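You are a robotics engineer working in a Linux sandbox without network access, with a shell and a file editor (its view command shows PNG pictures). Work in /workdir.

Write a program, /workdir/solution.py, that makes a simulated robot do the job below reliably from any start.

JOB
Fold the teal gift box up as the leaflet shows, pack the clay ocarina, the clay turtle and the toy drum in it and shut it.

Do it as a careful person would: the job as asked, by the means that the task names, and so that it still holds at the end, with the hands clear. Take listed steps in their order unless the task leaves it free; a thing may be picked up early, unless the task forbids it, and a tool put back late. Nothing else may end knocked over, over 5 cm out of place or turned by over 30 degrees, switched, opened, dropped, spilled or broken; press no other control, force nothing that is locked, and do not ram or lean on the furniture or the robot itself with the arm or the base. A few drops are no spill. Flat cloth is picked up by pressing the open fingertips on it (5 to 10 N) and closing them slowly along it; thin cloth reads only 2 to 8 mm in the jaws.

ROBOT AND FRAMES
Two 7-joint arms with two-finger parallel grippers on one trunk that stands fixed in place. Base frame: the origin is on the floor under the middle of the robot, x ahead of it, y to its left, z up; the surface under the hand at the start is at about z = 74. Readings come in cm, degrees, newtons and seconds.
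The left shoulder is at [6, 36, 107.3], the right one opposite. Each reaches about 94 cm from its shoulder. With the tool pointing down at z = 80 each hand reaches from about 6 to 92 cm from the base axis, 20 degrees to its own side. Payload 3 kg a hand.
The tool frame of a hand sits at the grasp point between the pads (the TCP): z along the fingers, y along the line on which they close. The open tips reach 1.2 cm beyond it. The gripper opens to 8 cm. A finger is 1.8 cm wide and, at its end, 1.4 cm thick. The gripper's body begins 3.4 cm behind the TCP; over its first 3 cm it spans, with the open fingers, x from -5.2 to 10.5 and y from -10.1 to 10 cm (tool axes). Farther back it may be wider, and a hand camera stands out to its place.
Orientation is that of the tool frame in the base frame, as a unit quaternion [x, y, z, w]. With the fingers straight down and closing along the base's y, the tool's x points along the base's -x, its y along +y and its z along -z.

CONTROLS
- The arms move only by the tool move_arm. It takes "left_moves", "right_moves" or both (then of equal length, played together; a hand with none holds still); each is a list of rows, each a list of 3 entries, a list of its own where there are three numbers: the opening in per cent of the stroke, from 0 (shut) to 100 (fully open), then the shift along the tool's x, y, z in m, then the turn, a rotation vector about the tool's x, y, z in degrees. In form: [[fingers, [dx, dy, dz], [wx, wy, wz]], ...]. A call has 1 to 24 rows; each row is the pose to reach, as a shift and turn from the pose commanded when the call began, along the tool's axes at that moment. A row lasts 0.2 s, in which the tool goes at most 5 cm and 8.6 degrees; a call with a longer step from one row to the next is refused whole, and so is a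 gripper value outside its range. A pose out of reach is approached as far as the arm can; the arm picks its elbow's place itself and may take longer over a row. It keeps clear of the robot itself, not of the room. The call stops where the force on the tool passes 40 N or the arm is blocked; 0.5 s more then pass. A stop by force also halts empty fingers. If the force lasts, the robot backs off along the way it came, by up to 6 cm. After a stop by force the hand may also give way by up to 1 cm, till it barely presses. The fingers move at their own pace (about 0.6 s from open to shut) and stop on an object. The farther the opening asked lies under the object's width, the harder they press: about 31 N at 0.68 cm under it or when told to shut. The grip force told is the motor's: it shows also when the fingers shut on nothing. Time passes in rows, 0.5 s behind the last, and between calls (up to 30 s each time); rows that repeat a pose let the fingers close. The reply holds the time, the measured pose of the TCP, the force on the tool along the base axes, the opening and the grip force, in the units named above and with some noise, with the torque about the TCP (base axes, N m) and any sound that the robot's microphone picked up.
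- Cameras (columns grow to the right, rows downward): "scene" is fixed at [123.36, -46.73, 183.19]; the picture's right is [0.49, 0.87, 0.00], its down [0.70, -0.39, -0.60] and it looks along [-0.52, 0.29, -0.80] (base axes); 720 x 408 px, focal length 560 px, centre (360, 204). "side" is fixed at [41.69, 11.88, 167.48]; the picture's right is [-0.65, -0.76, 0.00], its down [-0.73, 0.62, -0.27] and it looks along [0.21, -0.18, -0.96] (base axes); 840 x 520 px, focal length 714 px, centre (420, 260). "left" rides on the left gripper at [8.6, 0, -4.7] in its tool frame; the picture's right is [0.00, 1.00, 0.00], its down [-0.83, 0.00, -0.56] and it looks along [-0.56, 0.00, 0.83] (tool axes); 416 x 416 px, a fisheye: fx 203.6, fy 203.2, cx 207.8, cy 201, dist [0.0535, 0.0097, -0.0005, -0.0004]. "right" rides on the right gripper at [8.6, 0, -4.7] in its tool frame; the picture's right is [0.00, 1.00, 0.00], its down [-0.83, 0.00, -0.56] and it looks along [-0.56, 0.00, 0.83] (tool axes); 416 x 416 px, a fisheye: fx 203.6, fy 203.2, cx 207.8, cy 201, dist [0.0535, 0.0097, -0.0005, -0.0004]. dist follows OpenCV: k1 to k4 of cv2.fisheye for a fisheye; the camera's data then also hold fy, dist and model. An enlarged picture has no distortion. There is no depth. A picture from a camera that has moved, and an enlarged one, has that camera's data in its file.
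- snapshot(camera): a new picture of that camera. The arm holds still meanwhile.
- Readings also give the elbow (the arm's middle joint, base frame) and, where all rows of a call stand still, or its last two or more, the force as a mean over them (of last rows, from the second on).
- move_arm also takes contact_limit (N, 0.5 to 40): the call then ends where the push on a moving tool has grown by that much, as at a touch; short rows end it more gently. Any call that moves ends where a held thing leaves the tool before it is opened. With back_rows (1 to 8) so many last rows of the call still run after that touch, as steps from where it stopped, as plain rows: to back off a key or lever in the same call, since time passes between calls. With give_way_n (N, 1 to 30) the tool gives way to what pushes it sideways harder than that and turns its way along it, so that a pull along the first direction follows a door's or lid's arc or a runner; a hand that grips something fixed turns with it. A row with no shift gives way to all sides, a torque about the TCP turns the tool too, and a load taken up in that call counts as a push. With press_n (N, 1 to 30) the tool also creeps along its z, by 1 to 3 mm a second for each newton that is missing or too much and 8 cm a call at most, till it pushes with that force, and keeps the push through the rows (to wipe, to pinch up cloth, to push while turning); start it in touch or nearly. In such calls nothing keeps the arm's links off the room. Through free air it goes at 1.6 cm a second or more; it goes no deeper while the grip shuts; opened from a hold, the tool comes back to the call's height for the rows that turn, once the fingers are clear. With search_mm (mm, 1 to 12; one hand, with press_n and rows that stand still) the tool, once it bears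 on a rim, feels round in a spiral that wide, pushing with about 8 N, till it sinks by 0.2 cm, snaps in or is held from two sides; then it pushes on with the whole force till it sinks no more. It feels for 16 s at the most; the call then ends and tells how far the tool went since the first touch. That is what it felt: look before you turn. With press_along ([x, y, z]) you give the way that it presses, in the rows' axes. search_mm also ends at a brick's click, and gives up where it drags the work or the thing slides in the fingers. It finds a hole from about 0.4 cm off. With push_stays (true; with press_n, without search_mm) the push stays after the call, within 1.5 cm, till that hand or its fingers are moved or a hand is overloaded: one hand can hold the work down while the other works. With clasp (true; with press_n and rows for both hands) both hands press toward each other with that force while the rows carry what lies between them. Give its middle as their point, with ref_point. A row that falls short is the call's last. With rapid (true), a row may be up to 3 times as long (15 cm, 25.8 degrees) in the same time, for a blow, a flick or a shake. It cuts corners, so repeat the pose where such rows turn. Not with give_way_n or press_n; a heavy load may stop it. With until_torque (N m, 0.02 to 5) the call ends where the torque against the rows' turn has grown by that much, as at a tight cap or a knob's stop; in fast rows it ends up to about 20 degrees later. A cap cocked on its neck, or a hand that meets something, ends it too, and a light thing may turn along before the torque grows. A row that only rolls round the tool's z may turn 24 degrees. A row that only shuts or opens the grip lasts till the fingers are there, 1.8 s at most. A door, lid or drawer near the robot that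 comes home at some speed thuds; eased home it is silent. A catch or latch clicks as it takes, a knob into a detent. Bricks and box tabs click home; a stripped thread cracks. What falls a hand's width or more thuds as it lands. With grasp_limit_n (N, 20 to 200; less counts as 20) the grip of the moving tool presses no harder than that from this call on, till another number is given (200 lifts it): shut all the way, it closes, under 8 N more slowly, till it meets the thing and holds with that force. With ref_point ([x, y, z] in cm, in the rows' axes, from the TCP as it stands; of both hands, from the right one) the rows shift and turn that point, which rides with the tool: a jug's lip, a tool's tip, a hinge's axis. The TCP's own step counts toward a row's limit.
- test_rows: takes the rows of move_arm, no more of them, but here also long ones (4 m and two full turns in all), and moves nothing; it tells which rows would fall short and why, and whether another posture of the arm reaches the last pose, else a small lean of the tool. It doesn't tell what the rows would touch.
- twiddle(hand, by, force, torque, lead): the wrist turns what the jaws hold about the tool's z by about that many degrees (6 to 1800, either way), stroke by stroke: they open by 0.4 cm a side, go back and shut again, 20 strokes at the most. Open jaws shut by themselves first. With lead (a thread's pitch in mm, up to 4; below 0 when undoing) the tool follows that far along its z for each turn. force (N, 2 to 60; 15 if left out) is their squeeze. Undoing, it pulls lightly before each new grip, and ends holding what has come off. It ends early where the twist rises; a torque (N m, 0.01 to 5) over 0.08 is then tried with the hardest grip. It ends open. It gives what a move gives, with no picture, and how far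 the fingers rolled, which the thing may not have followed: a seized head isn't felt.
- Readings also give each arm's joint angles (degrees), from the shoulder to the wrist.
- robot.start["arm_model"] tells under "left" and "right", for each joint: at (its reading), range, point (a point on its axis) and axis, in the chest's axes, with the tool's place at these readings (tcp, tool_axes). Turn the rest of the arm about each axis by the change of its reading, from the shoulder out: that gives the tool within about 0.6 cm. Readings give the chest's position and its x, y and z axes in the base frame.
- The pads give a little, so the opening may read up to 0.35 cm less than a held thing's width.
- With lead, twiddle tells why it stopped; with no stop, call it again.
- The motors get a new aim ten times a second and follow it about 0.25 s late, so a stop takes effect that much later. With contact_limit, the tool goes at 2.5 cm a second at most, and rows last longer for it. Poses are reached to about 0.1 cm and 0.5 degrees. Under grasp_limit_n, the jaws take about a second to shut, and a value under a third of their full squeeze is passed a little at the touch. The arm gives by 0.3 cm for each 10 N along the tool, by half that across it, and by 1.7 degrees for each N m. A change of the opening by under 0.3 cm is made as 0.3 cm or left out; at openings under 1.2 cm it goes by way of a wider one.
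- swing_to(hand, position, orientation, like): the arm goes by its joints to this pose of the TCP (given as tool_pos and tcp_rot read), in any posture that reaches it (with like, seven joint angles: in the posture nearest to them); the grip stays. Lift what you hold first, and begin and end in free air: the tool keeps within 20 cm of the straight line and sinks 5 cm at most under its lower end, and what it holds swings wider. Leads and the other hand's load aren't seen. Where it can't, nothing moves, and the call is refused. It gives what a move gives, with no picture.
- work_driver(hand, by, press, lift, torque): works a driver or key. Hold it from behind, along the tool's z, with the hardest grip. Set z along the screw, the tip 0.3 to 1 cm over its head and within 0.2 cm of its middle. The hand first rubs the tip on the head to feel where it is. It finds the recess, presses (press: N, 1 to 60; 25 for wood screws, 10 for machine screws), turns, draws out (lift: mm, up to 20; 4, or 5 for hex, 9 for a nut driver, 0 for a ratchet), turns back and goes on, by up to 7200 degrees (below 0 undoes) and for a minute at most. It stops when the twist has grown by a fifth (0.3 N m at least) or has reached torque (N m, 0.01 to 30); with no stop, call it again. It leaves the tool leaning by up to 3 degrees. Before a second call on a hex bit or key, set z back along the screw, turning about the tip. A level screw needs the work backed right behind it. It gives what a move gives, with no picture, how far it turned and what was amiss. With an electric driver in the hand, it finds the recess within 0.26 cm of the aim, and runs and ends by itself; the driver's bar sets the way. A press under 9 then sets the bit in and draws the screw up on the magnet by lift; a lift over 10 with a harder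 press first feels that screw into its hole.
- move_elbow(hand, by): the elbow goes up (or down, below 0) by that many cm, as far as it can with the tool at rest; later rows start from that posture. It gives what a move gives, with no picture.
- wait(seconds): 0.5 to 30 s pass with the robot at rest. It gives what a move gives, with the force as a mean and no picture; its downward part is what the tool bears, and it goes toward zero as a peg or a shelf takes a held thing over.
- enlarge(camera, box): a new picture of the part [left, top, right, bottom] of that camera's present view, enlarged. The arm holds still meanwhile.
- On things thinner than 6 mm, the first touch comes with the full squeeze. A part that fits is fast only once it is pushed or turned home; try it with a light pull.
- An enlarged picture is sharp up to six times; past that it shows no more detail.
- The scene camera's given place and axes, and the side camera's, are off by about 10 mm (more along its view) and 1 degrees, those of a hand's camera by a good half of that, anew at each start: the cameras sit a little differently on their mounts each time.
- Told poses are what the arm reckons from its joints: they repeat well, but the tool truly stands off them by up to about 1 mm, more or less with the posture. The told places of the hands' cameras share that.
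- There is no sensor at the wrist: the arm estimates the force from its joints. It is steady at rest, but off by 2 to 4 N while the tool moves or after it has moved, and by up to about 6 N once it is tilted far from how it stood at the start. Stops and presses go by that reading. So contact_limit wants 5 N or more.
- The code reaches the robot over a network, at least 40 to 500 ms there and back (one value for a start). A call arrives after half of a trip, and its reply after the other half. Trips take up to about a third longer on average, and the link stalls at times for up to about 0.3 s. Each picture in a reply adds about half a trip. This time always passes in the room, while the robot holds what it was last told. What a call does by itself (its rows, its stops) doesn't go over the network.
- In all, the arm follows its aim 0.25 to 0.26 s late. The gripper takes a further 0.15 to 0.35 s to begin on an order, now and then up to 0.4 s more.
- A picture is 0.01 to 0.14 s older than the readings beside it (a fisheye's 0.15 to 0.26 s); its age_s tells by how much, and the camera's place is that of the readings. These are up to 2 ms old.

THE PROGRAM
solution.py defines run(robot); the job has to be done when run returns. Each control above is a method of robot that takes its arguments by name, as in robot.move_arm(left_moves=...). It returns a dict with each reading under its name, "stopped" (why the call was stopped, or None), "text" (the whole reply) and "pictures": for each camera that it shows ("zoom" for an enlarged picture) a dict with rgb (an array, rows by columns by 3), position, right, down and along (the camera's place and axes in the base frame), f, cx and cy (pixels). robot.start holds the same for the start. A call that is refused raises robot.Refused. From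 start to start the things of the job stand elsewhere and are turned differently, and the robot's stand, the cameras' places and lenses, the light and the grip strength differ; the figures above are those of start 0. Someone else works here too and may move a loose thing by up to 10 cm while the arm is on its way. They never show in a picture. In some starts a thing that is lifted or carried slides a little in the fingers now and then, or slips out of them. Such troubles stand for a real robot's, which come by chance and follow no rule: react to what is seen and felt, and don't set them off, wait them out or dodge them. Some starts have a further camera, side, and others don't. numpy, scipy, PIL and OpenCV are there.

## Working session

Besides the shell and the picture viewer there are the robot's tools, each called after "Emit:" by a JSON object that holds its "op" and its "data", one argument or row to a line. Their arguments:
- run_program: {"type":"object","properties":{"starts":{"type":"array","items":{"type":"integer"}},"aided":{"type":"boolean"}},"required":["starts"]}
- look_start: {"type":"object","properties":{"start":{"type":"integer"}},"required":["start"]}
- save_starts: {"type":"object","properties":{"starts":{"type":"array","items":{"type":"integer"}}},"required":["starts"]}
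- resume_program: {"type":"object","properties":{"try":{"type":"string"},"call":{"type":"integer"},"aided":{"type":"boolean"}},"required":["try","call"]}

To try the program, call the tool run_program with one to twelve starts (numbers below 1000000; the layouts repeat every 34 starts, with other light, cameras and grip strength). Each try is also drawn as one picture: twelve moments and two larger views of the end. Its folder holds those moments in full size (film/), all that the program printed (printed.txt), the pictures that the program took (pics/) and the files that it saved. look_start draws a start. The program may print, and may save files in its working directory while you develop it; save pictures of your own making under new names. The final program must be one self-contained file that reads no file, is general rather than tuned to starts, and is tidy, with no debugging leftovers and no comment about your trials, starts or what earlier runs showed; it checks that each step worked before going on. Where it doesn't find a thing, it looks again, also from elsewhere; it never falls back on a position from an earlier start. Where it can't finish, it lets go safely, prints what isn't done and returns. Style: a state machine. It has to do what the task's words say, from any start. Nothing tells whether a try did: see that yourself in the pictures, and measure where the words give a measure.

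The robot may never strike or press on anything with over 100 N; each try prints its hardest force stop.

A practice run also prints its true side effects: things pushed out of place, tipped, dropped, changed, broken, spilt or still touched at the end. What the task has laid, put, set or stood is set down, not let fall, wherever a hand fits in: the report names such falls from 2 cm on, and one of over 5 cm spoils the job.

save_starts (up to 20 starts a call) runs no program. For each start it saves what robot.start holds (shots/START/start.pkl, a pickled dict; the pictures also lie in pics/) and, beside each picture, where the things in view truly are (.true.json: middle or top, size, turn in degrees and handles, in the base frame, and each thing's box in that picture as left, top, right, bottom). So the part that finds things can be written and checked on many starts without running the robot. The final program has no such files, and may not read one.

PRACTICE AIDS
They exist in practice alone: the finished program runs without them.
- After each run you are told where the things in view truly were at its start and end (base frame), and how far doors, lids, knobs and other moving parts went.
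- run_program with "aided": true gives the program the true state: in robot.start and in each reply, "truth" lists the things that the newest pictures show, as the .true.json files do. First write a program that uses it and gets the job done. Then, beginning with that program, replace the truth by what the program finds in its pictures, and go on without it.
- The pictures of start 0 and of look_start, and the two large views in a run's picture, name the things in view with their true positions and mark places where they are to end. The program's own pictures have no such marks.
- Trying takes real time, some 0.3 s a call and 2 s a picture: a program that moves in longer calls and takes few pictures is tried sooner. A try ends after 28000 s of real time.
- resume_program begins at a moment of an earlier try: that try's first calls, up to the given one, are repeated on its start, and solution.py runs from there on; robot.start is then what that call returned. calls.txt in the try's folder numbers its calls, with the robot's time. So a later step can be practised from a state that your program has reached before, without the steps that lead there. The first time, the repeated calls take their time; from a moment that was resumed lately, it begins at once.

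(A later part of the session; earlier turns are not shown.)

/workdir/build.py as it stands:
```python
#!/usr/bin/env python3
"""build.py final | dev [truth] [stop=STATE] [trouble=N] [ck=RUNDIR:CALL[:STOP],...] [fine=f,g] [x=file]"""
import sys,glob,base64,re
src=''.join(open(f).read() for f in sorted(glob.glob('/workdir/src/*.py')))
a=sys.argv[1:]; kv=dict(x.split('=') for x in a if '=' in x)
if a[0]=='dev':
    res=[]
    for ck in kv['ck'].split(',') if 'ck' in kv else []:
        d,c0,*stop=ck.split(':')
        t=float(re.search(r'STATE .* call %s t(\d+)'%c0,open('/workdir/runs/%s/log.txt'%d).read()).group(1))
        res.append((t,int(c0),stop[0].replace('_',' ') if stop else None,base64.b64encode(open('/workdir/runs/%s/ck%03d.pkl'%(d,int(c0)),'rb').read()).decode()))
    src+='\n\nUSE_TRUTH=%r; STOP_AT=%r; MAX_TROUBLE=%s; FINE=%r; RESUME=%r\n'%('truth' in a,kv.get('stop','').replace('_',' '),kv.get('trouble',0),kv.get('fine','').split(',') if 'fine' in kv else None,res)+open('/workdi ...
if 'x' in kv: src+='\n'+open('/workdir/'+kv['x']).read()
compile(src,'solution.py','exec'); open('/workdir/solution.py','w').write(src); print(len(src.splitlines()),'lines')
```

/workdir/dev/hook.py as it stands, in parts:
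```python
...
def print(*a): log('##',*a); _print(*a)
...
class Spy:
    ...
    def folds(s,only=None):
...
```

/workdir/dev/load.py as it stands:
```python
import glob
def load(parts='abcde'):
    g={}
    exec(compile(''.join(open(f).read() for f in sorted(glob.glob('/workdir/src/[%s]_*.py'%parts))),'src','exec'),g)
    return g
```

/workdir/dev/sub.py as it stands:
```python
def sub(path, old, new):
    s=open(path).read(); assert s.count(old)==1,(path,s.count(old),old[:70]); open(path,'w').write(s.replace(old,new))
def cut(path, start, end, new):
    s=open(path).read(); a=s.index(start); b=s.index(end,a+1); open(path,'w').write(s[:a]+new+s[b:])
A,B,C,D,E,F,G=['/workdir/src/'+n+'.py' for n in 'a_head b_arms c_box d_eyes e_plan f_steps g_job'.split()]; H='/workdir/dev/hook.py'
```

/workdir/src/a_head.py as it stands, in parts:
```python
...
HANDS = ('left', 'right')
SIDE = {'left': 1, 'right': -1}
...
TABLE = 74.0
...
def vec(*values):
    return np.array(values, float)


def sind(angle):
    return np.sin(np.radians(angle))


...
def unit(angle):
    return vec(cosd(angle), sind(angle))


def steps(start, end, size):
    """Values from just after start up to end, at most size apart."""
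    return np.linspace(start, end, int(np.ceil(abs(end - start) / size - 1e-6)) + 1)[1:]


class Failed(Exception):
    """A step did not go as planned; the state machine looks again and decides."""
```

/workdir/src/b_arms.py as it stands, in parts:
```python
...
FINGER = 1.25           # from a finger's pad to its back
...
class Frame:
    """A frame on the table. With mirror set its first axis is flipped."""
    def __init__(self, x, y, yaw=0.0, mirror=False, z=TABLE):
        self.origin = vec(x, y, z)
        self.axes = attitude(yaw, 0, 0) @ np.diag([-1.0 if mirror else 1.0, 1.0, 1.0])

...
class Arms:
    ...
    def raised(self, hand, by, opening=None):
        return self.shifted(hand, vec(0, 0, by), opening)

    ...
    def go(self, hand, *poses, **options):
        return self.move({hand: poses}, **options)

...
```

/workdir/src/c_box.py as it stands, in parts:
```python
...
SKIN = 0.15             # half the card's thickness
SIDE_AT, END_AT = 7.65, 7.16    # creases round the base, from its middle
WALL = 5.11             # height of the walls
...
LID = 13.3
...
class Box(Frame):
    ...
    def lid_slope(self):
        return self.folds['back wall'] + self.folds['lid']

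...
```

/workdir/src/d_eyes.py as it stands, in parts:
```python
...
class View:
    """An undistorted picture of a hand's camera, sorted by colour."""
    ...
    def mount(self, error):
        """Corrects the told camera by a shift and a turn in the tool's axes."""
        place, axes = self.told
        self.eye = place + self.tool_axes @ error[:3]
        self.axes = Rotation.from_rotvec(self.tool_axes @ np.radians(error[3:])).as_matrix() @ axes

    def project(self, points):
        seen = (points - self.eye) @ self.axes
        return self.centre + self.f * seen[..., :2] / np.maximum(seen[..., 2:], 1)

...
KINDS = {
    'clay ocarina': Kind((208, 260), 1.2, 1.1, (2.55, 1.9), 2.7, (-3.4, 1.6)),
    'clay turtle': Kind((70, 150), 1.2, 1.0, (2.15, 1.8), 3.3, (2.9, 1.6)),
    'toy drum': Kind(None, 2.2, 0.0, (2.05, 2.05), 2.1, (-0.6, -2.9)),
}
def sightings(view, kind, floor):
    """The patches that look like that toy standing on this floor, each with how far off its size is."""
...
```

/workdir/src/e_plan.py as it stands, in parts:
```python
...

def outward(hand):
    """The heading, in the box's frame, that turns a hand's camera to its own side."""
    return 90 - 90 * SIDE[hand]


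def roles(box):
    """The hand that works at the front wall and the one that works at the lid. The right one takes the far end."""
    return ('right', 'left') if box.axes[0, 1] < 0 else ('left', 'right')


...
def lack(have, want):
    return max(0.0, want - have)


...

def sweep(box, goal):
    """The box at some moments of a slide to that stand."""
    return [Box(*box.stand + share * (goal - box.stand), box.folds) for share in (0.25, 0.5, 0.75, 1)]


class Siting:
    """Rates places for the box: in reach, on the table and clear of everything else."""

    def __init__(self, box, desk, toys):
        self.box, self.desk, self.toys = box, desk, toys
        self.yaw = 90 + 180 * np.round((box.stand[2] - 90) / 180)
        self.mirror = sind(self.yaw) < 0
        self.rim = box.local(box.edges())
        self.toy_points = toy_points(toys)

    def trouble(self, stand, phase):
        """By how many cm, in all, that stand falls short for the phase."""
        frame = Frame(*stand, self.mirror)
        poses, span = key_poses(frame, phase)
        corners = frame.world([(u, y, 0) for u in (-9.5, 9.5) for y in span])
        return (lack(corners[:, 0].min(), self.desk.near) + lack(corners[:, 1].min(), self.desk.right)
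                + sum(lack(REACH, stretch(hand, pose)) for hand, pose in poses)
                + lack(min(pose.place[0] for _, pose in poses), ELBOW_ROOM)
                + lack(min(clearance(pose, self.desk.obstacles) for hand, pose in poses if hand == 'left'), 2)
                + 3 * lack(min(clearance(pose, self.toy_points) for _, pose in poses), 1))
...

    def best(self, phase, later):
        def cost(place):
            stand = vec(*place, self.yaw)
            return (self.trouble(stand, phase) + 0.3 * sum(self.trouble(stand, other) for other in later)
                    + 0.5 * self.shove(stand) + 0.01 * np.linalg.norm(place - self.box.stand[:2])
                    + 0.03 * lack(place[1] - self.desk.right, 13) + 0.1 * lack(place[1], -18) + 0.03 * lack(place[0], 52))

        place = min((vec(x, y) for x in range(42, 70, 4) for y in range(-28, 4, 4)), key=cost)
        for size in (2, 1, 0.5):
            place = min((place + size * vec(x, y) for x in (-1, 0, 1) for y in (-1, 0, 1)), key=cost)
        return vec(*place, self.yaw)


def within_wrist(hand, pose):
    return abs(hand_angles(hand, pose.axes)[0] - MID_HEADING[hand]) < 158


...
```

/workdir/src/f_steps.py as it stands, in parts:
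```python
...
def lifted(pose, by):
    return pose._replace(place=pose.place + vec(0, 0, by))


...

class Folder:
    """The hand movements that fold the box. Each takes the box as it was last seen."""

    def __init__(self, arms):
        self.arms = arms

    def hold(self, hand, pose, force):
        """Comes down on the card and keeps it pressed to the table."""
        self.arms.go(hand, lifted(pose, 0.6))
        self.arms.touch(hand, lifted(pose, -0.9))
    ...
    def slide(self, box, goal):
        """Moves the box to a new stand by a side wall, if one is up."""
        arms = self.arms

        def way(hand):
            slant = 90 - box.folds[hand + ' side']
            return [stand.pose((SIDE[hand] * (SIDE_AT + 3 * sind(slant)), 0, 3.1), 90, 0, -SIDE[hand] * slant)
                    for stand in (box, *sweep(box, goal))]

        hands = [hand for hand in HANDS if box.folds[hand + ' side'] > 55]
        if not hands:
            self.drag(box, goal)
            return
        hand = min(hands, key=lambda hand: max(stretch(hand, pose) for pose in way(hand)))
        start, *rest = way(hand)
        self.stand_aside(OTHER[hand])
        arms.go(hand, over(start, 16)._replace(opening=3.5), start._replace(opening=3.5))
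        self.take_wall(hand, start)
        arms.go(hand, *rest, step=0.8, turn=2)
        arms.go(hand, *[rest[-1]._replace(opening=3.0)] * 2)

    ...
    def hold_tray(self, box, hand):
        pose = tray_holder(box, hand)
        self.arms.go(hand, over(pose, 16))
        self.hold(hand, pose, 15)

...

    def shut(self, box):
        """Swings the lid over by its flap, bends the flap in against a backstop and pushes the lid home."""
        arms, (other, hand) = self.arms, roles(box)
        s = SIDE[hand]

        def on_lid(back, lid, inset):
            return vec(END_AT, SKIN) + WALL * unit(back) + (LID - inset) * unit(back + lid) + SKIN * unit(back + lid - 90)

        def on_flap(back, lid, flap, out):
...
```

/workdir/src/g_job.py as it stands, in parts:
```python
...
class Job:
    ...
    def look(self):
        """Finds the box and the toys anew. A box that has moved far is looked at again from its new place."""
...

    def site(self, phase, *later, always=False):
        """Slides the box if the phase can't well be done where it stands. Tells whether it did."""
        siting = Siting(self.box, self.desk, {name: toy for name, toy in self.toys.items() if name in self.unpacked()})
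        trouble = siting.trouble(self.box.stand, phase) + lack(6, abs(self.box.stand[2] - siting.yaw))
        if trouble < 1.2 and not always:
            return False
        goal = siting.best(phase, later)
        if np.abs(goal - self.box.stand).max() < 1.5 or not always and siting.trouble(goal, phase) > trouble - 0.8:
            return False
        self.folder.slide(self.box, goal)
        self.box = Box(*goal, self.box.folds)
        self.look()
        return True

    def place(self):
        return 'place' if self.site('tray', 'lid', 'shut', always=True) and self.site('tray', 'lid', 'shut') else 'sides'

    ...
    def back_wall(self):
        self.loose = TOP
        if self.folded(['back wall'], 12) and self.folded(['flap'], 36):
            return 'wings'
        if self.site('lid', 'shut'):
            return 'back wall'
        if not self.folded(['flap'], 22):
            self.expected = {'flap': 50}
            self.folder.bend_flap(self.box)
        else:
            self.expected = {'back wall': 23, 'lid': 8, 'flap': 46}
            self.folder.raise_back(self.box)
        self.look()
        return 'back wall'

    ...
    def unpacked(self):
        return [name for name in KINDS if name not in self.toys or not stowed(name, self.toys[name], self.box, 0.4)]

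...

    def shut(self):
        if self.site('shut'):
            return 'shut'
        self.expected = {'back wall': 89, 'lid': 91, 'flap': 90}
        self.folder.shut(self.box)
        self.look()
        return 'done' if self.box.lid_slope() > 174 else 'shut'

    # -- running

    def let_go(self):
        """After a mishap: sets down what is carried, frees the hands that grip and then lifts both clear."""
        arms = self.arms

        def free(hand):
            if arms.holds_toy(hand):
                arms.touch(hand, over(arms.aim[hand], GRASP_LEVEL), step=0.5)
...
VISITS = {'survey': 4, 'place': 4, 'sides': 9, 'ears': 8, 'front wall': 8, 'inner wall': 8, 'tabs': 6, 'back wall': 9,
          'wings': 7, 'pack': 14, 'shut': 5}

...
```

View /workdir/runs/065_start68/film.png

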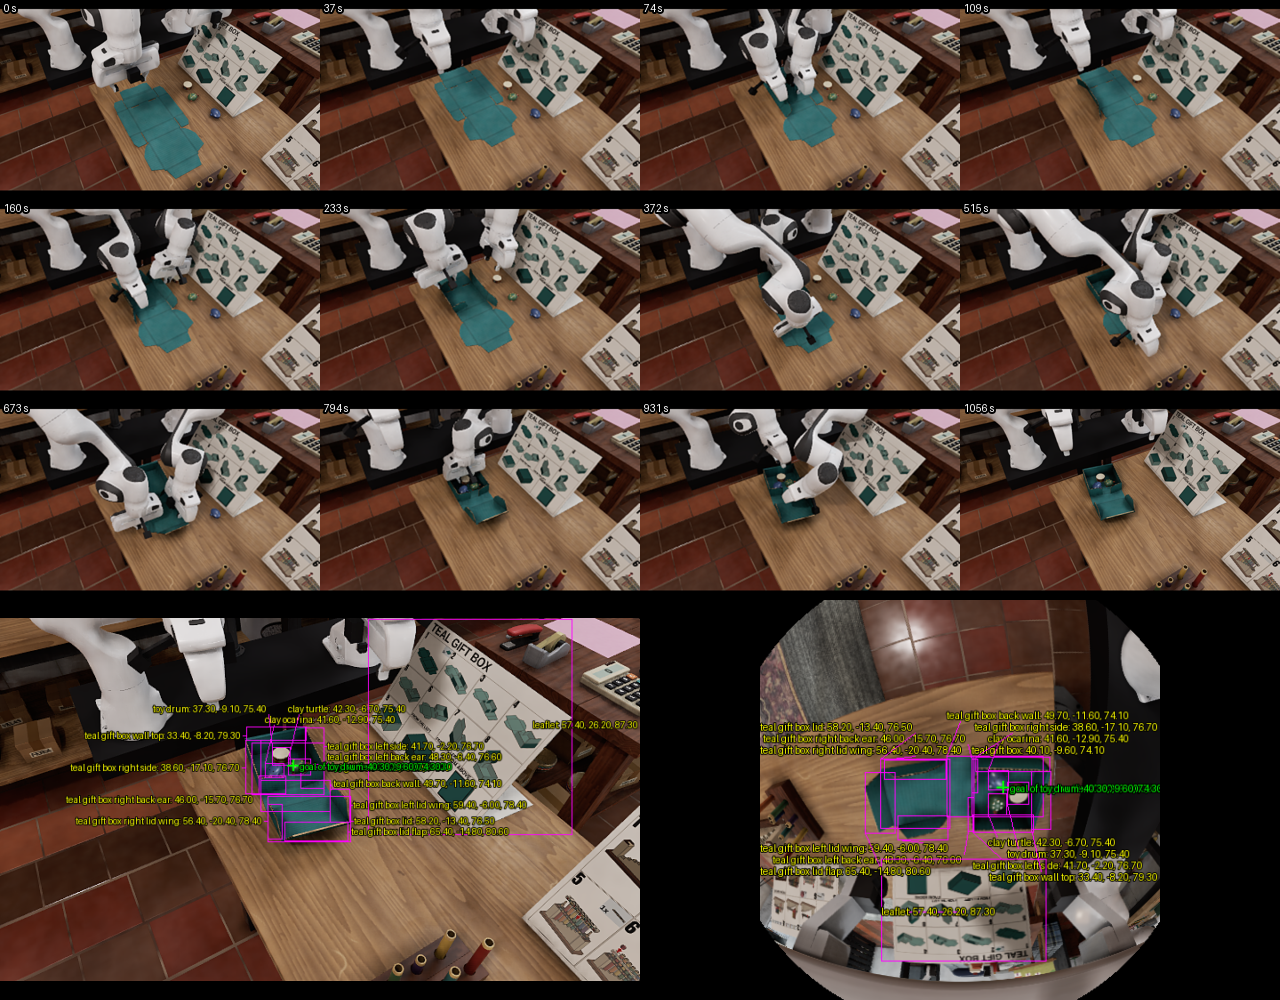

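```bash
cd /workdir && for s in 38 40 50 57 63 67; do grep -E "^LOOK" runs/065_start$s/log.txt | tail -1; done
PYTHONPATH=dev python3 - <<'EOF'
from sub import *
sub(E,'''    """Rates places for the box: in reach, on the table and clear of everything else."""

    def __init__(self, box, desk, toys):
        self.box, self.desk, self.toys = box, desk, toys
        self.yaw = 90 + 180 * np.round((box.stand[2] - 90) / 180)
        self.mirror = sind(self.yaw) < 0
''','''    """Rates places for the box: in reach, on the table and clear of everything else.

    The box stands square to the robot. To be shut it needs its lid toward the robot, and turns by the right for that.
    """

    def __init__(self, box, phase, desk, toys):
        self.box, self.phase, self.desk, self.toys = box, phase, desk, toys
        self.yaw = 90 + 180 * (np.round((box.stand[2] - 90) / 180) - (box.mirror and phase == 'shut'))
        self.mirror = sind(self.yaw) < 0
        self.later = PHASES[PHASES.index(phase) + 1:len(PHASES) - self.mirror]
''')
sub(E,'''    def best(self, phase, later):
        def cost(place):
            stand = vec(*place, self.yaw)
            return (self.trouble(stand, phase) + 0.3 * sum(self.trouble(stand, other) for other in later)
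''','''    def best(self):
        def cost(place):
            stand = vec(*place, self.yaw)
            return (self.trouble(stand, self.phase) + 0.3 * sum(self.trouble(stand, phase) for phase in self.later)
''')
cut(E,'def sweep(box, goal):','class Siting','')
sub(E,'''def outward(hand):
''','''PHASES = ('tray', 'lid', 'shut')


def outward(hand):
''')
sub(B,'''        self.origin = vec(x, y, z)
''','''        self.origin, self.mirror = vec(x, y, z), mirror
''')
sub(E,"return ('right', 'left') if box.axes[0, 1] < 0 else ('left', 'right')","return ('left', 'right') if box.mirror else ('right', 'left')")
sub(F,'''            return [stand.pose((SIDE[hand] * (SIDE_AT + 3 * sind(slant)), 0, 3.1), 90, 0, -SIDE[hand] * slant)
                    for stand in (box, *sweep(box, goal))]

        hands = [hand for hand in HANDS if box.folds[hand + ' side'] > 55]
''','''            stands = [Frame(*box.stand + share * (goal - box.stand), box.mirror) for share in np.linspace(0, 1, 13)]
            return [stand.pose((SIDE[hand] * (SIDE_AT + 3 * sind(slant)), 0, 3.1), 90, 0, -SIDE[hand] * slant)
                    for stand in stands]

        hands = [hand for hand in HANDS
                 if box.folds[hand + ' side'] > 55 and all(within_wrist(hand, pose) for pose in way(hand))]
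''')
sub(F,"arms.go(hand, *rest, step=0.8, turn=2)","arms.go(hand, *rest, step=0.8, turn=3)")
cut(G,"    def site(self","        self.folder.slide",'''    def site(self, phase, always=False):
        """Slides the box if the phase can't well be done where it stands. Tells whether it did."""
        loose_toys = {name: toy for name, toy in self.toys.items() if name in self.unpacked()}
        siting = Siting(self.box, phase, self.desk, loose_toys)
        trouble = siting.trouble(self.box.stand, phase) + lack(6, abs(self.box.stand[2] - siting.yaw))
        if trouble < 1.2 and not always:
            return False
        goal = siting.best()
        if np.abs(goal - self.box.stand).max() < 1.5 or not always and siting.trouble(goal, phase) > trouble - 0.8:
            return False
''')
s=open(G).read()
s=s.replace("self.site('tray', 'lid', 'shut'","self.site('tray'").replace("self.site('lid', 'shut')","self.site('lid')")
open(G,'w').write(s)
cut(G,"    def shut(self):","    # -- running",'''    def shut(self):
        """The lid springs back to well under 160 degrees unless its flap is in."""
        slope = self.box.lid_slope()
        if slope > 178:
            return 'done'
        if slope < 110 and self.site('shut'):
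            return 'shut'
        self.expected = {'back wall': 88, 'lid': 93, 'flap': 90}
        if slope < 160:
            self.folder.swing_lid(self.box)
            self.folder.tuck_flap(self.box)
        self.folder.press_lid(self.box)
        self.look()
        return 'shut'

''')
sub(G,"'shut': 5}","'shut': 9}")
sub(F,'''class Folder:
''','''class Lid:
    """Poses of the open hand that shuts the lid, for given folds of back wall, lid and flap."""

    def __init__(self, box, hand):
        self.box, self.hand, self.side = box, hand, SIDE[hand]

    @staticmethod
    def on_lid(back, lid, inset):
        return vec(END_AT, SKIN) + WALL * unit(back) + (LID - inset) * unit(back + lid) + SKIN * unit(back + lid - 90)

    @staticmethod
    def on_flap(back, lid, flap, out):
        return (vec(END_AT, SKIN) + WALL * unit(back) + LID * unit(back + lid)
                + out * unit(back + lid + flap) + SKIN * unit(back + lid + flap - 90))

    def pose(self, point, tilt, opening, aside):
        return self.box.pose((3 * self.side, *point), outward(self.hand), 8, self.side * tilt, opening,
                             aside=self.side * aside)

    def pushing(self, back, lid, flap, tilt, opening):
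        """The leading finger is on the flap."""
        pad = back + lid + flap > 180 - tilt
        point = self.on_flap(back, lid, flap, 3.4 - FINGER * pad)
        return self.pose(point, tilt, opening, -opening / 2 - FINGER * (not pad))

    def tucking(self, back, lid, flap, inset, hover):
        """One pad is on the flap, the other on or over the lid."""
        point = self.on_flap(back, lid, flap, 2.2)
        span = point - self.on_lid(back, lid, inset) - hover * unit(back + lid - 90)
        opening = np.linalg.norm(span)
        return self.pose(point, np.degrees(np.arctan2(span[1], -span[0])), opening, -opening / 2)

    def closing(self, back, lid, tilt, opening):
        """The trailing finger is on the lid."""
        return self.pose(self.on_lid(back, lid, 2.6), tilt, opening, opening / 2)


def through(shape, *keys):
    """The poses of that shape on the way from each of these sets of numbers to the next."""
    way = []
    for a, b in zip(vec(*keys), vec(*keys[1:])):
        count = int(max(abs(sum(b[:2] - a[:2])) / 2.5, abs(b[2] - a[2]) / 5)) + 1
        way += [shape(*a + (b - a) * share) for share in steps(0, 1, 1 / count)]
    return way


class Folder:
''')
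s=open(F).read(); a=s.index("    def shut(self, box):")
s=s[:a]+'''    def swing_lid(self, box):
        """Swings the lid over by its flap, till it is ajar."""
        arms, (other, hand) = self.arms, roles(box)
        pushing = Lid(box, hand).pushing
        back, lid, flap = box.folds['back wall'], box.folds['lid'], np.clip(box.folds['flap'], 38, 56)
        first, upright, ajar = (back, lid, flap, 10, 2), (88, 30, 61, 10, 3.6), (89, 54, 57, -16, 3.6)
        if back + lid >= 110:
            arms.go(hand, lifted(pushing(*ajar), 12))
            arms.go(hand, pushing(*ajar), step=0.6)
            return
        self.hold_tray(box, other)
        behind = pushing(*first)._replace(place=pushing(*first).place + 1.5 * box.axes[:, 1])
        arms.go(hand, lifted(behind, 8), behind, pushing(*first))
        keys = [key for key in ((48, 16, 60, 15, 3), (70, 22, 62, 15, 3.6)) if sum(key[:2]) > back + lid + 18]
        arms.go(hand, *through(pushing, first, (back + 6, lid + 5, flap + 8, 12, 2), *keys, upright))
        arms.go(other, arms.raised(other, 1), box.pose((18.7 * SIDE[other], -6, 9), 270, 20, 0, 8))
        arms.go(hand, *through(pushing, upright, ajar))

    def tuck_flap(self, box):
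        """Bends the flap in, with the other hand behind the box as a stop, and starts it down inside the front wall."""
        arms, (other, hand) = self.arms, roles(box)
        lid, s = Lid(box, hand), SIDE[other]

        def backstop(y, z, u=0.0, lean=33):
            return box.pose((s * u, y, z), 90, lean, 0, 8)

        arms.go(other, box.pose((26 * s, 2, 14), outward(other), opening=8), backstop(14, 12, 22, 10),
                backstop(12.5, 6), backstop(10, 4))
        arms.go(other, backstop(8.05, 4), step=0.4)
        arms.go(hand, *through(lid.tucking, (89, 54, 57, 0.8, 0.8), (89, 56, 70, 1.2, 0.7), (89, 58, 85, 1.8, 0.4),
                               (89, 60, 107, 2.4, 0.2), (89, 68, 107, 2.6, 0)))
        jammed = arms.go(hand, *through(lid.tucking, (89, 68, 107, 2.6, 0), (89, 77, 107, 2.6, 0)), contact_limit=14)
        if not jammed:
            arms.go(hand, *through(lid.closing, (89, 77, -35, 3.1), (89, 78, -12, 4), (89, 80, 5, 4.6)))
        arms.go(other, backstop(11, 4.2), backstop(14, 14, 20, 10))
        if jammed:
            raise Failed('the flap caught on the front wall')

    def press_lid(self, box):
        """Pushes the lid level with the rim, and no deeper."""
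        arms, hand = self.arms, roles(box)[1]
        way = through(Lid(box, hand).closing, (89, 80, 5, 4.6), (88.5, 86, 5, 4.6), (88.5, 92.5, 4, 4.6))
        if box.lid_slope() >= 160:
            arms.go(hand, lifted(way[0], 10), lifted(way[0], 2.5))
        arms.go(hand, *way, step=0.2)
        arms.go(hand, arms.raised(hand, 1.5), step=0.4)


'''
open(F,'w').write(s)
EOF
cat dev/p1.py; ./build.py dev trouble=2 ck=065_start61:350
```

```text
LOOK 414 (57.0 -7.3 88.5) mis 0.058 cpu 0.2 err -0.16 0.05 -0.5 bw=86/88 l=94/94 f=90/85 lw=93/88 rw=90/89
LOOK 363 (42.1 -4.4 269.1) mis 0.046 cpu 0.3 err -0.07 -0.03 0.1 bw=87/88 l=94/95 f=90/85 lw=92/88 rw=91/88
LOOK 373 (57.0 -7.4 89.5) mis 0.051 cpu 0.3 err 0.08 0.12 -0.5 bw=87/87 l=94/94 f=90/85 lw=95/88 rw=90/88
LOOK 370 (58.6 -4.6 88.7) mis 0.057 cpu 0.3 err -0.17 0.02 -0.3 bw=87/88 l=94/95 f=90/85 lw=94/88 rw=92/88
LOOK 357 (60.2 -1.7 89.0) mis 0.050 cpu 0.3 err -0.09 -0.01 -0.0 bw=86/88 l=93/95 f=90/85 lw=92/88 rw=91/88
LOOK 375 (58.6 -4.7 90.1) mis 0.058 cpu 0.3 err -0.21 0.18 0.1 bw=86/88 l=94/95 f=90/85 lw=95/88 rw=89/88
from v1 import *
from types import SimpleNamespace as NS
DS=pickle.load(open('desks.pkl','rb'))
DONE={**dict.fromkeys(CREASES,90.),'back wall':23,'lid':6,'flap':50,'left wing':97,'right wing':97}
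for s in map(int,sys.argv[1:]) if sys.argv[1:] else range(34):
    d=DS[s]; desk=NS(near=d['near'],right=d['right'],obstacles=d['obstacles']); toys={n:Toy(*v) for n,v in d['toys'].items()}
    b=Box(*d['stand']); t=time.process_time()
    S=Siting(b,desk,toys); g=S.best('tray',['lid','shut']); o='%d (%.0f %.0f %.0f)->(%.1f %.1f) tr %.1f %.1f %.1f sh %.1f'%(s,*b.stand,*g[:2],*[S.trouble(g,p) for p in ('tray','lid','shut')],S.shove(g))
    t1=time.process_time()-t
    b=Box(*g,{**DONE,'back wall':0,'lid':0,'flap':0,'left wing':0,'right wing':0}); S=Siting(b,desk,toys)
    if S.trouble(g,'lid')+S.trouble(g,'shut')>0.5:
        g=S.best('lid',['shut']); o+=' =>(%.1f %.1f) %.1f %.1f sh %.1f'%(*g[:2],S.trouble(g,'lid'),S.trouble(g,'shut'),S.shove(g))
    b=Box(*g,DONE); t=time.process_time()
    for n in KINDS:
        others={k:v for k,v in toys.items() if k!=n}; pts=np.vstack([desk.obstacles,b.edges(),toy_points(others)])
        G=grasps(n,toys[n],pts); SL={h:slot(n,h,b,others,pts) for h in G}; h=min(G,key=lambda h:G[h][0]+SL[h][0])
        a=hand_angles(h,G[h][1].axes); p=b.local(SL[h][1].place)
        o+=' | %s %.0f/%.0f c%.1f %.1f,%.1f c%.1f'%(h[0],a[0],a[1],G[h][0],*p[:2],SL[h][0]); toys[n]=Toy(b.world((*p[:2],0.3)),0)
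    print(o,'t%.0f,%.0f'%(t1,time.process_time()-t))
1707 lines
```

Emit:
{"op": "resume_program", "data": {
  "try": "065_start61",
  "call": 350,
  "aided": true
}}

```text
start 61: the program ran to its end; ended at 946 s after 35 calls; force stops 0; side effects: none; picture: runs/067_start61/film.png
truly, at the start (base frame, cm): teal gift box middle [56.4, -21.0, 74.1], turned -93.0 degrees; clay ocarina middle [74.5, -1.1, 75.1], turned -73.0 degrees; teal gift box inside top [56.5, -21.1, 74.3], turned -93.0 degrees; clay turtle middle [60.9, 2.7, 75.1], turned 28.0 degrees; toy drum middle [50.7, 5.1, 75.1], turned 118.0 degrees; leaflet middle [56.3, 19.8, 87.3], turned 0.0 degrees; teal gift box right side middle [55.9, -31.3, 74.1], turned to -0.0 degrees (shut 90.0, open 0.0); teal gift box right back ear middle [65.6, -31.7, 74.1], turned to 0.0 degrees (shut 90.0, open 0.0); teal gift box right front ear middle [46.2, -30.8, 74.1], turned to -0.0 degrees (shut 90.0, open 0.0); teal gift box back wall middle [66.1, -21.5, 74.1], turned to -0.0 degrees (shut 90.0, open 0.0); teal gift box right lid wing middle [75.2, -31.0, 74.1], turned to 0.0 degrees (shut 90.0, open 0.0); teal gift box front wall middle [46.6, -20.6, 74.1], turned to -0.0 degrees (shut 90.0, open 0.0); teal gift box wall top middle [43.8, -20.5, 74.1], turned to -0.0 degrees (shut 90.0, open 0.0); teal gift box lid middle [75.3, -21.9, 74.1], turned to 0.0 degrees (shut 90.0, open 0.0); teal gift box inner wall middle [40.9, -20.3, 74.1], turned to 0.0 degrees (shut 90.0, open 0.0); teal gift box left side middle [56.8, -10.8, 74.1], turned to -0.0 degrees (shut 90.0, open 0.0)
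truly, at the end (base frame, cm): teal gift box middle [56.5, -7.2, 74.1], turned 89.0 degrees; clay ocarina middle [55.1, -3.8, 75.4], turned 90.0 degrees; teal gift box inside top [56.3, -7.2, 74.3], turned 89.0 degrees; clay turtle middle [55.3, -10.9, 75.4], turned 179.0 degrees; toy drum middle [59.7, -7.2, 75.4], turned 51.0 degrees; leaflet middle [56.2, 19.8, 87.3], turned 0.0 degrees; teal gift box right lid wing middle [56.1, 0.1, 77.0], turned to 88.0 degrees (shut 90.0, open 0.0); teal gift box left lid wing middle [55.9, -14.5, 77.0], turned to 88.5 degrees (shut 90.0, open 0.0); teal gift box right side middle [56.6, 0.4, 76.7], turned to 89.9 degrees (shut 90.0, open 0.0); teal gift box left side middle [56.4, -14.8, 76.7], turned to 91.4 degrees (shut 90.0, open 0.0); teal gift box lid middle [55.8, -7.2, 78.9], turned to 95.2 degrees (shut 90.0, open 0.0); teal gift box right back ear middle [49.7, -2.3, 76.7], turned to 89.5 degrees (shut 90.0, open 0.0); teal gift box wall top middle [63.3, -7.3, 79.3], turned to 84.9 degrees (shut 90.0, open 0.0); teal gift box left back ear middle [49.6, -11.8, 76.6], turned to 89.5 degrees (shut 90.0, open 0.0); teal gift box left front ear middle [63.3, -12.0, 76.6], turned to 89.6 degrees (shut 90.0, open 0.0); teal gift box back wall middle [49.2, -7.1, 76.7], turned to 87.7 degrees (shut 90.0, open 0.0)
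truly, parts that move: teal gift box right side turns from 90 (shut) to 0 (open) degrees: -0 at the start, -0 to 152.4 on the way, 89.9 at the end; teal gift box right back ear turns from 90 (shut) to 0 (open) degrees: 0 at the start, -47.4 to 162.9 on the way, 89.5 at the end; teal gift box right front ear turns from 90 (shut) to 0 (open) degrees: -0 at the start, -47.5 to 162.3 on the way, 89.6 at the end; teal gift box back wall turns from 90 (shut) to 0 (open) degrees: -0 at the start, -0.2 to 90.5 on the way, 87.7 at the end; teal gift box right lid wing turns from 90 (shut) to 0 (open) degrees: 0 at the start, 0 to 169.9 on the way, 88 at the end; teal gift box front wall turns from 90 (shut) to 0 (open) degrees: -0 at the start, -0 to 90.5 on the way, 89.5 at the end; teal gift box wall top turns from 90 (shut) to 0 (open) degrees: -0 at the start, -0 to 97.8 on the way, 84.9 at the end; teal gift box lid turns from 90 (shut) to 0 (open) degrees: 0 at the start, -0.3 to 95.2 on the way, 95.2 at the end
The box is folded, packed and shut.
```

```bash
cd /workdir && cut -c1-170 runs/067_start61/log.txt | grep -v -E "views_from|rise/|resync|^FULL"
```

```text
STATE shut call 350 t844
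  351 t847 stand_aside/send  L(52.01 4.55 34.85|-1 1 1|7.8) rfe=90
  352 t852 slide/send  R(-7.62 -0.00 3.09|-2 1 -2|3.5) iw=94 fw=90 lfe=90
  353 t855 grip/send  R(-7.63 -0.00 3.10|-1 1 -2|0.3) 
  354 t861 slide/send  R(1.12 -1.58 3.10|-2 1 -0|0.3) box 3.5 5.7 t0 
  355 t866 slide/send  R(13.03 6.51 3.10|-1 -0 -0|0.3) box 6.9 11.0 t0 
  356 t870 slide/send  R(16.31 13.68 3.08|-0 1 -2|0.3) box 8.7 13.8 t0 
  357 t871 slide/send  R(16.37 13.70 3.10|0 1 -2|3.0) box 8.7 13.8 t0 
  360 t879 swing right [61.2, -22.8, -41.5, 142.8, -18.1, 55.7, -57.4] [6.3, -17.4, 11.5, 143.2, 4.6, 53.9, -75.5] 
LOOK 362 (56.0 -7.4 -270.1) mis 0.048 cpu 0.2 err -0.15 0.01 -0.1 bw=24/24 l=3/4 f=47/48 lw=90/88 rw=92/89
TOYS oca?(-11.9 12.6)e18.8 tur(-3.4 0.6)e0.7 dru(0.0 -2.9)e0.1
STATE shut call 362 t879
  363 t884 hold_tray/send  R(-12.38 -3.52 15.96|-2 -1 1|8.0) 
  364 t886 hold/send  R(-12.45 -3.56 6.13|-1 -1 0|8.0) 
  365 t888 touch/send*  R(-12.42 -3.58 5.47|0 -2 0|8.0) 
  366 t889 press/send  R(-12.42 -3.59 5.21|-4 2 14|8.0) 
  367 t892 swing_lid/send  L(2.93 26.91 11.18|-0 0 -0|2.8) 
  368 t898 swing_lid/send  L(2.95 11.41 19.28|1 -0 1|3.4) rbe=89 f=63 l=12 bw=70
  369 t902 swing_lid/send  L(2.90 0.69 16.95|0 -2 2|3.7) f=59 l=28
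  370 t903 swing_lid/send  R(-18.70 -5.89 8.35|1 -2 0|8.0) lbe=90 bw=90
  371 t906 swing_lid/send  L(2.89 -3.73 13.20|1 -1 2|3.7) f=62 l=52
  372 t912 tuck_flap/send  R(-21.97 14.01 12.05|0 -2 -2|8.0) 
  373 t916 tuck_flap/send  R(0.01 9.95 3.95|-1 -1 -1|8.0) 
  374 t918 tuck_flap/send  R(0.02 8.13 3.89|-3 1 -2|8.0) f=65
  375 t922 tuck_flap/send  L(2.85 -4.11 9.08|-1 -3 2|3.2) f=101 l=68
  376 t924 tuck_flap/send  L(3.00 -4.31 7.18|1 -3 5|3.1) f=109 l=78
  377 t927 tuck_flap/send  L(2.95 -5.39 7.61|0 -2 2|4.6) box 0.2 -0.5 t0 f=93 l=83
  378 t929 tuck_flap/send  R(-19.85 14.03 14.04|-0 -2 -2|8.0) box 0.2 -0.5 t0 
  379 t933 press_lid/send  L(2.94 -5.57 5.34|1 -0 1|4.6) box 0.2 -0.5 t0 f=85 l=95
  380 t934 press_lid/send  L(2.98 -5.54 6.73|-2 -2 0|4.6) box 0.2 -0.5 t0 
  383 t944 swing right [-66.5, 65.1, 102.8, 122.3, -62.6, 87.1, -31.8] [6.9, -2.7, 8.4, 127.7, 0.4, 55.0, -75.0] 
LOOK 385 (56.5 -7.1 89.1) mis 0.058 cpu 1.8 err -0.14 -0.04 0.1 bw=87/88 l=93/95 f=90/85 lw=90/88 rw=92/88
TOYS oca?(-12.3 12.9)e19.3 tur?(-3.7 1.0)e0.1 dru?(-0.3 -2.5)e0.8
STATE shut call 385 t944
## The box is folded, packed and shut.
END t944 lw=88 rw=88 lbe=90 rbe=90 f=85 ls=90 rs=91 l=95 bw=88 wt=85 lfe=90 iw=94 fw=90 rfe=90
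```

View /workdir/runs/067_start61/film.png

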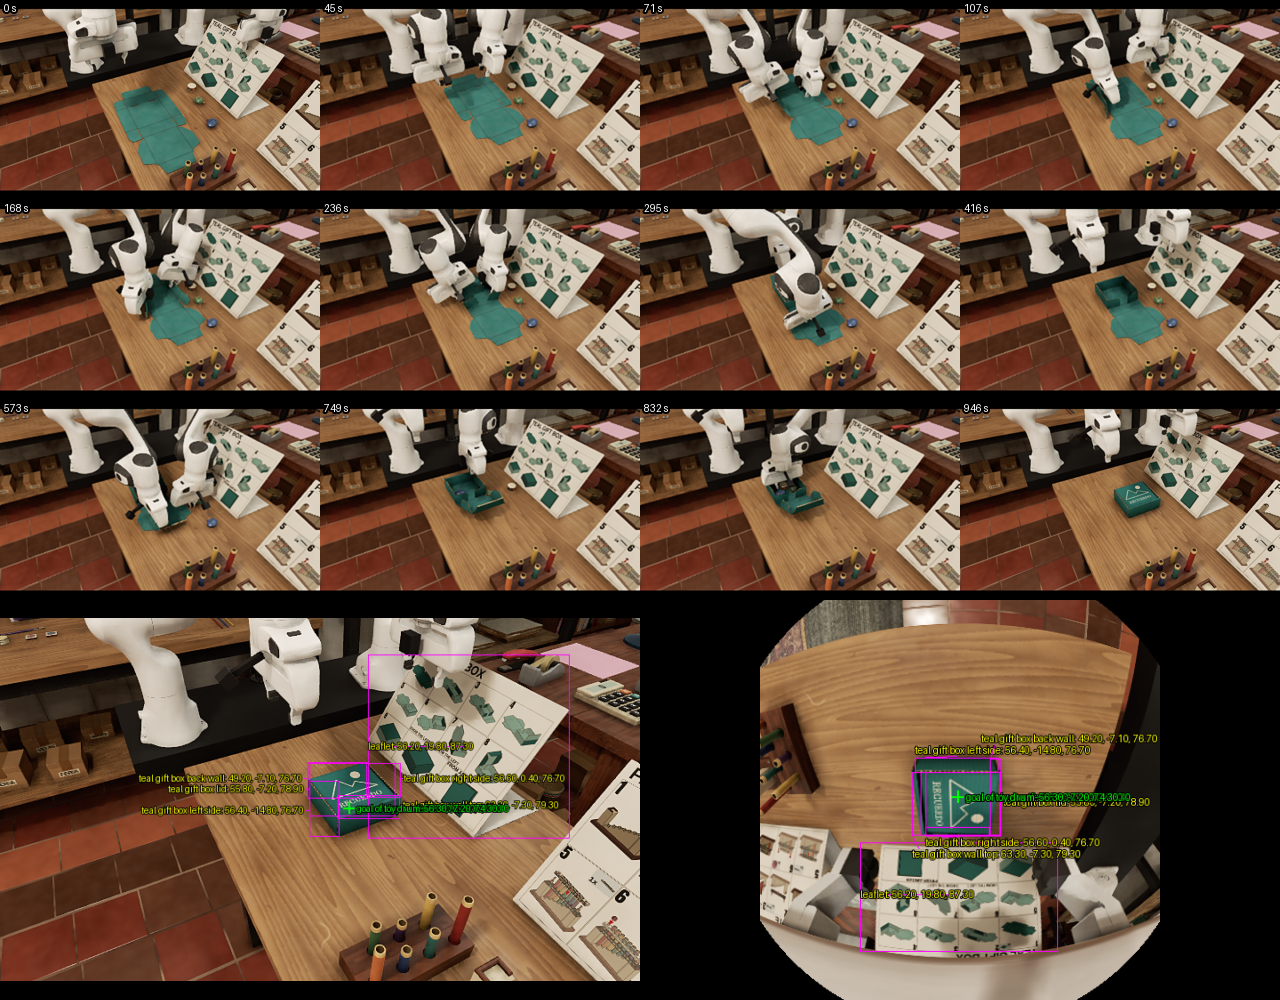

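```bash
cd /workdir && for s in 38 40 50 57 61 63 67 68; do echo "== $s"; sed -n '/STATE pack/,$p' runs/065_start$s/log.txt | grep -E "^TOYS|^##" | cut -c1-120 | head -9; done
cat > dev/leaf.py <<'EOF'
import pickle,glob,sys
for r in sorted(sum((glob.glob('/workdir/runs/%s*'%a) for a in sys.argv[1:]),[])):
    last=None; o=''
    for f in sorted(glob.glob(r+'/look*.pkl')):
        t=pickle.load(open(f,'rb'))['truth'].get('leaflet')
        if t and (last is None or max(abs(a-b) for a,b in zip(t['centre'],last))>0.15): o+=' %s:%s'%(f[-7:-4],t['centre'][:2]); last=t['centre']
    print(r[-11:],o)
EOF
python3 dev/leaf.py 065 060; grep -h -E "FULL" runs/065_start63/log.txt | cut -c1-400
```

```text
== 38
TOYS tur(15.3 -4.7)e0.1 dru(14.4 9.6)e0.1 oca(-5.0 1.7)e0.2
## Trouble with pack: the fingers met something beside the clay ocarina
TOYS tur(15.5 -4.8)e0.1 dru(14.6 9.6)e0.1 oca(-4.9 1.7)e0.2
## Trouble with pack: the fingers met something beside the clay ocarina
TOYS tur(15.5 -4.8)e0.1 dru(14.6 9.5)e0.1 oca(-5.0 1.6)e0.2
TOYS tur(16.3 -4.4)e0.2 dru(14.5 9.8)e0.1 oca(-3.7 0.9)e0.3
TOYS dru(14.5 9.8)e0.1 oca(-3.7 0.9)e0.3 tur(2.9 1.6)e0.4
TOYS oca(-3.7 0.9)e0.3 tur(2.9 1.5)e0.5 dru(1.1 -2.9)e0.1
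TOYS oca(-3.7 0.8)e0.2 tur(2.8 1.5)e0.5 dru(1.0 -2.9)e0.0
== 40
TOYS tur(16.2 27.3)e0.6 dru(21.8 19.5)e0.2 oca(-3.6 1.4)e0.2
TOYS dru(21.8 19.5)e0.2 oca(-3.6 1.5)e0.2 tur(3.0 1.8)e0.7
TOYS oca(-3.5 1.3)e0.2 tur(3.0 1.7)e0.7 dru(-0.0 -2.5)e0.2
TOYS oca?(-3.3 1.8)e0.6 tur?(3.2 2.0)e1.1 dru(-0.9 4.7)e7.7
## The box is folded, packed and shut.
== 50
TOYS tur(22.6 -0.5)e0.5 dru(19.9 -8.3)e0.2 oca(-3.4 1.3)e0.5
## Trouble with pack: the clay turtle was missed
TOYS dru(19.8 -8.4)e0.2 oca(-3.4 1.4)e0.4 tur(16.2 -0.5)e0.5
TOYS dru(19.8 -8.2)e0.2 oca(-3.4 1.3)e0.4 tur(2.9 1.6)e0.6
TOYS oca(-3.3 1.3)e0.4 tur(2.8 1.7)e0.5 dru(0.8 -2.9)e0.1
TOYS oca(-3.3 1.3)e0.4 tur(2.8 1.6)e0.5 dru(0.8 -2.9)e0.2
TOYS oca?(-3.6 1.8)e0.5 tur?(2.5 2.3)e0.4 dru(0.8 4.6)e7.7
## The box is folded, packed and shut.
== 57
TOYS tur(24.3 4.1)e0.6 dru(13.5 25.0)e0.1 oca(-2.4 1.8)e0.3
TOYS dru(13.6 25.0)e0.1 oca(-2.4 1.8)e0.2 tur(2.7 0.2)e0.5
TOYS oca(-2.4 1.8)e0.2 tur(2.7 0.2)e0.5 dru(-1.0 -3.0)e0.1
TOYS oca(-2.5 1.8)e0.3 tur(2.9 0.3)e0.2 dru(-1.0 -3.1)e0.1
TOYS oca?(-2.7 2.3)e0.9 tur?(2.7 0.9)e1.1 dru?(-1.1 -2.5)e0.9
## The box is folded, packed and shut.
== 61
TOYS tur?(17.9 19.0)e0.8 dru(21.1 9.3)e0.2 oca(-3.3 1.5)e0.3
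## Trouble with pack: the clay turtle has slipped out
TOYS dru(21.2 8.7)e0.1 oca?(-3.3 1.5)e0.3
TOYS dru(21.2 8.7)e0.1 oca(-3.4 1.7)e0.2 tur(8.7 8.8)e0.5
TOYS dru(21.3 8.2)e0.1 oca(-3.2 1.4)e0.3
TOYS dru(21.2 8.1)e0.1 oca(-3.3 1.6)e0.1 tur(3.7 1.1)e0.4
TOYS oca?(-3.4 1.6)e0.1 tur?(3.7 1.0)e0.4 dru(-0.1 -3.0)e0.0
TOYS oca(-3.4 1.4)e0.2 tur?(-1.3 0.0)e5.1 dru(-0.1 -2.9)e0.1
## Trouble with shut: the right hand fell short of its pose
== 63
TOYS tur(15.5 -7.5)e0.8 dru(12.4 4.0)e0.1 oca(-3.6 1.6)e0.4
TOYS dru(12.3 4.1)e0.1 oca(-3.6 1.6)e0.3 tur(2.9 1.4)e0.8
TOYS oca(-3.1 1.4)e0.4 tur(2.8 1.5)e0.6 dru(-0.5 -3.1)e0.1
TOYS oca(-3.0 1.4)e0.5 tur(2.8 1.5)e0.6 dru(-0.5 -3.0)e0.1
TOYS oca?(-3.1 2.0)e0.4 tur?(2.7 2.2)e1.1 dru(0.5 4.7)e8.3
## The box is folded, packed and shut.
== 67
TOYS tur(12.5 -8.1)e0.6 dru?(-26.7 -40.3)e54.9 oca(-5.3 1.0)e0.2
TOYS tur(14.6 -6.8)e0.6 dru(12.7 0.8)e0.3 oca(-2.8 1.8)e0.2
TOYS dru(12.8 0.8)e0.4 oca(-2.5 1.7)e0.4 tur(3.0 1.7)e0.3
TOYS oca(-2.8 1.8)e0.2 tur(3.0 1.6)e0.3 dru(0.5 -3.2)e0.2
TOYS oca(-2.8 1.8)e0.2 tur(3.0 1.6)e0.3 dru(0.4 -3.2)e0.1
TOYS oca?(-3.0 2.4)e1.0 tur?(2.8 2.3)e0.5 dru(10.5 11.7)e18.1
## The box is folded, packed and shut.
== 68
TOYS tur(15.8 15.3)e0.4 dru(15.0 2.0)e0.1 oca(-3.2 1.8)e0.4
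TOYS dru(15.0 2.0)e0.2 oca(-3.1 1.7)e0.3 tur(2.7 1.7)e0.4
TOYS oca(-3.1 1.8)e0.3 tur(2.7 1.6)e0.5 dru(-0.0 -2.8)e0.1
## Trouble with shut: the right hand fell short of its pose
TOYS oca(-2.9 1.9)e0.3 tur(2.7 1.7)e0.5 dru(0.0 -2.7)e0.2
TOYS oca(-2.6 1.7)e0.6 tur(2.7 1.6)e0.5 dru(-0.0 -2.8)e0.1
TOYS oca(-3.1 1.8)e0.3 tur(2.8 1.6)e0.4 dru(-0.0 -2.8)e0.1
TOYS oca(-2.9 1.9)e0.4 tur(2.7 1.6)e0.4 dru(-0.1 -2.6)e0.2
TOYS oca(-3.1 2.0)e0.3 tur(2.7 1.6)e0.5 dru(-0.0 -2.7)e0.2
060_start34  022:[56.7, 23.9]
060_start41  020:[61.4, 37.6]
060_start45  020:[72.9, 32.4]
060_start58  023:[53.0, 39.5]
065_start38  021:[63.7, 20.2]
065_start40  023:[58.5, 37.2]
065_start50  023:[50.8, 18.4]
065_start57  020:[55.4, 28.1]
065_start61  020:[56.2, 19.8] 384:[57.3, 22.3]
065_start63  022:[66.9, 27.7] 252:[67.7, 27.7]
065_start67  019:[68.6, 23.1] 250:[70.0, 23.2]
065_start68  022:[56.7, 23.9] 401:[57.2, 25.8] 439:[57.4, 26.2]
FULL "time_s: 332.3\nleft_tool_pos: [47.67, -12.9, 80.0]\nleft_tcp_rot: [-0.013, 0.96, -0.003, 0.28]\nleft_contact_force: [0.3, 0.0, 2.5]\nleft_torque: [-0.23, -0.12, -0.13]\nleft_opening: 5.0\nleft_grasp_force: 0.0\nleft_joint angles: [64.1, 37.7, -14.6, 112.6, -58.9, 20.0, 109.8]\nleft_elbow: [19.11, 13.88, 127.41]\nright_tool_pos: [62.66, -15.35, 76.24]\nright_tcp_rot: [0.716, -0.698, -0.01, -0
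```

```bash
cd /workdir/dev && cat > v14.py <<'EOF'
# toy masks of a saved look
import pickle,glob,sys
from load import load
globals().update(load('abcdefg'))
rows=[]
for f in sys.argv[1:]:
    d=pickle.load(open('/workdir/runs/'+f,'rb')); ims=[]
    tb=d['truth']['teal gift box']
    for r in d['views']:
        v=View(r['hand'],r['picture'],r['axes']); v.mount(r['mount'])
        c=(v.project(vec(*tb['centre']))).astype(int); im=r['picture']['rgb']; m=np.zeros_like(im)
        for k,col in (('clay ocarina',(0,0,255)),('clay turtle',(0,255,0))):
            h=KINDS[k].hues; m[(v.hue>h[0])&(v.hue<h[1])&(v.saturation>0.15)]=col
        ims+=[cv2.resize(np.clip(x[max(0,c[1]-60):c[1]+60,max(0,c[0]-60):c[0]+60]*g,0,255).astype(np.uint8),(360,360),interpolation=cv2.INTER_CUBIC) for x,g in ((im,1.6),(m,1.))]
        for k in KINDS: print(f,r['hand'],k,[('%.2f'%s,t.place.round(1).tolist()) for s,t in sightings(v,KINDS[k],TABLE+0.3)],d['truth'][k]['centre'])
    rows.append(np.hstack(ims))
cv2.imwrite('/workdir/v/o.png',np.vstack(rows)[:,:,::-1])
EOF
python3 v14.py 067_start61/look362.pkl 065_start61/look350.pkl
```

```text
067_start61/look362.pkl left clay ocarina [] [54.5, -4.0, 75.4]
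067_start61/look362.pkl left clay turtle [] [54.7, -11.1, 75.4]
067_start61/look362.pkl left toy drum [('0.69', [59.1, -7.4, 74.3])] [59.0, -7.4, 75.4]
067_start61/look362.pkl right clay ocarina [] [54.5, -4.0, 75.4]
067_start61/look362.pkl right clay turtle [('0.60', [55.4, -10.8, 74.3])] [54.7, -11.1, 75.4]
067_start61/look362.pkl right toy drum [('0.47', [58.9, -7.4, 74.3])] [59.0, -7.4, 75.4]
065_start61/look350.pkl left clay ocarina [] [43.4, -19.3, 75.4]
065_start61/look350.pkl left clay turtle [] [43.5, -12.3, 75.4]
065_start61/look350.pkl left toy drum [('0.57', [39.0, -15.9, 74.3])] [39.0, -15.8, 75.4]
065_start61/look350.pkl right clay ocarina [] [43.4, -19.3, 75.4]
065_start61/look350.pkl right clay turtle [] [43.5, -12.3, 75.4]
065_start61/look350.pkl right toy drum [('0.46', [39.0, -15.8, 74.3])] [39.0, -15.8, 75.4]
```

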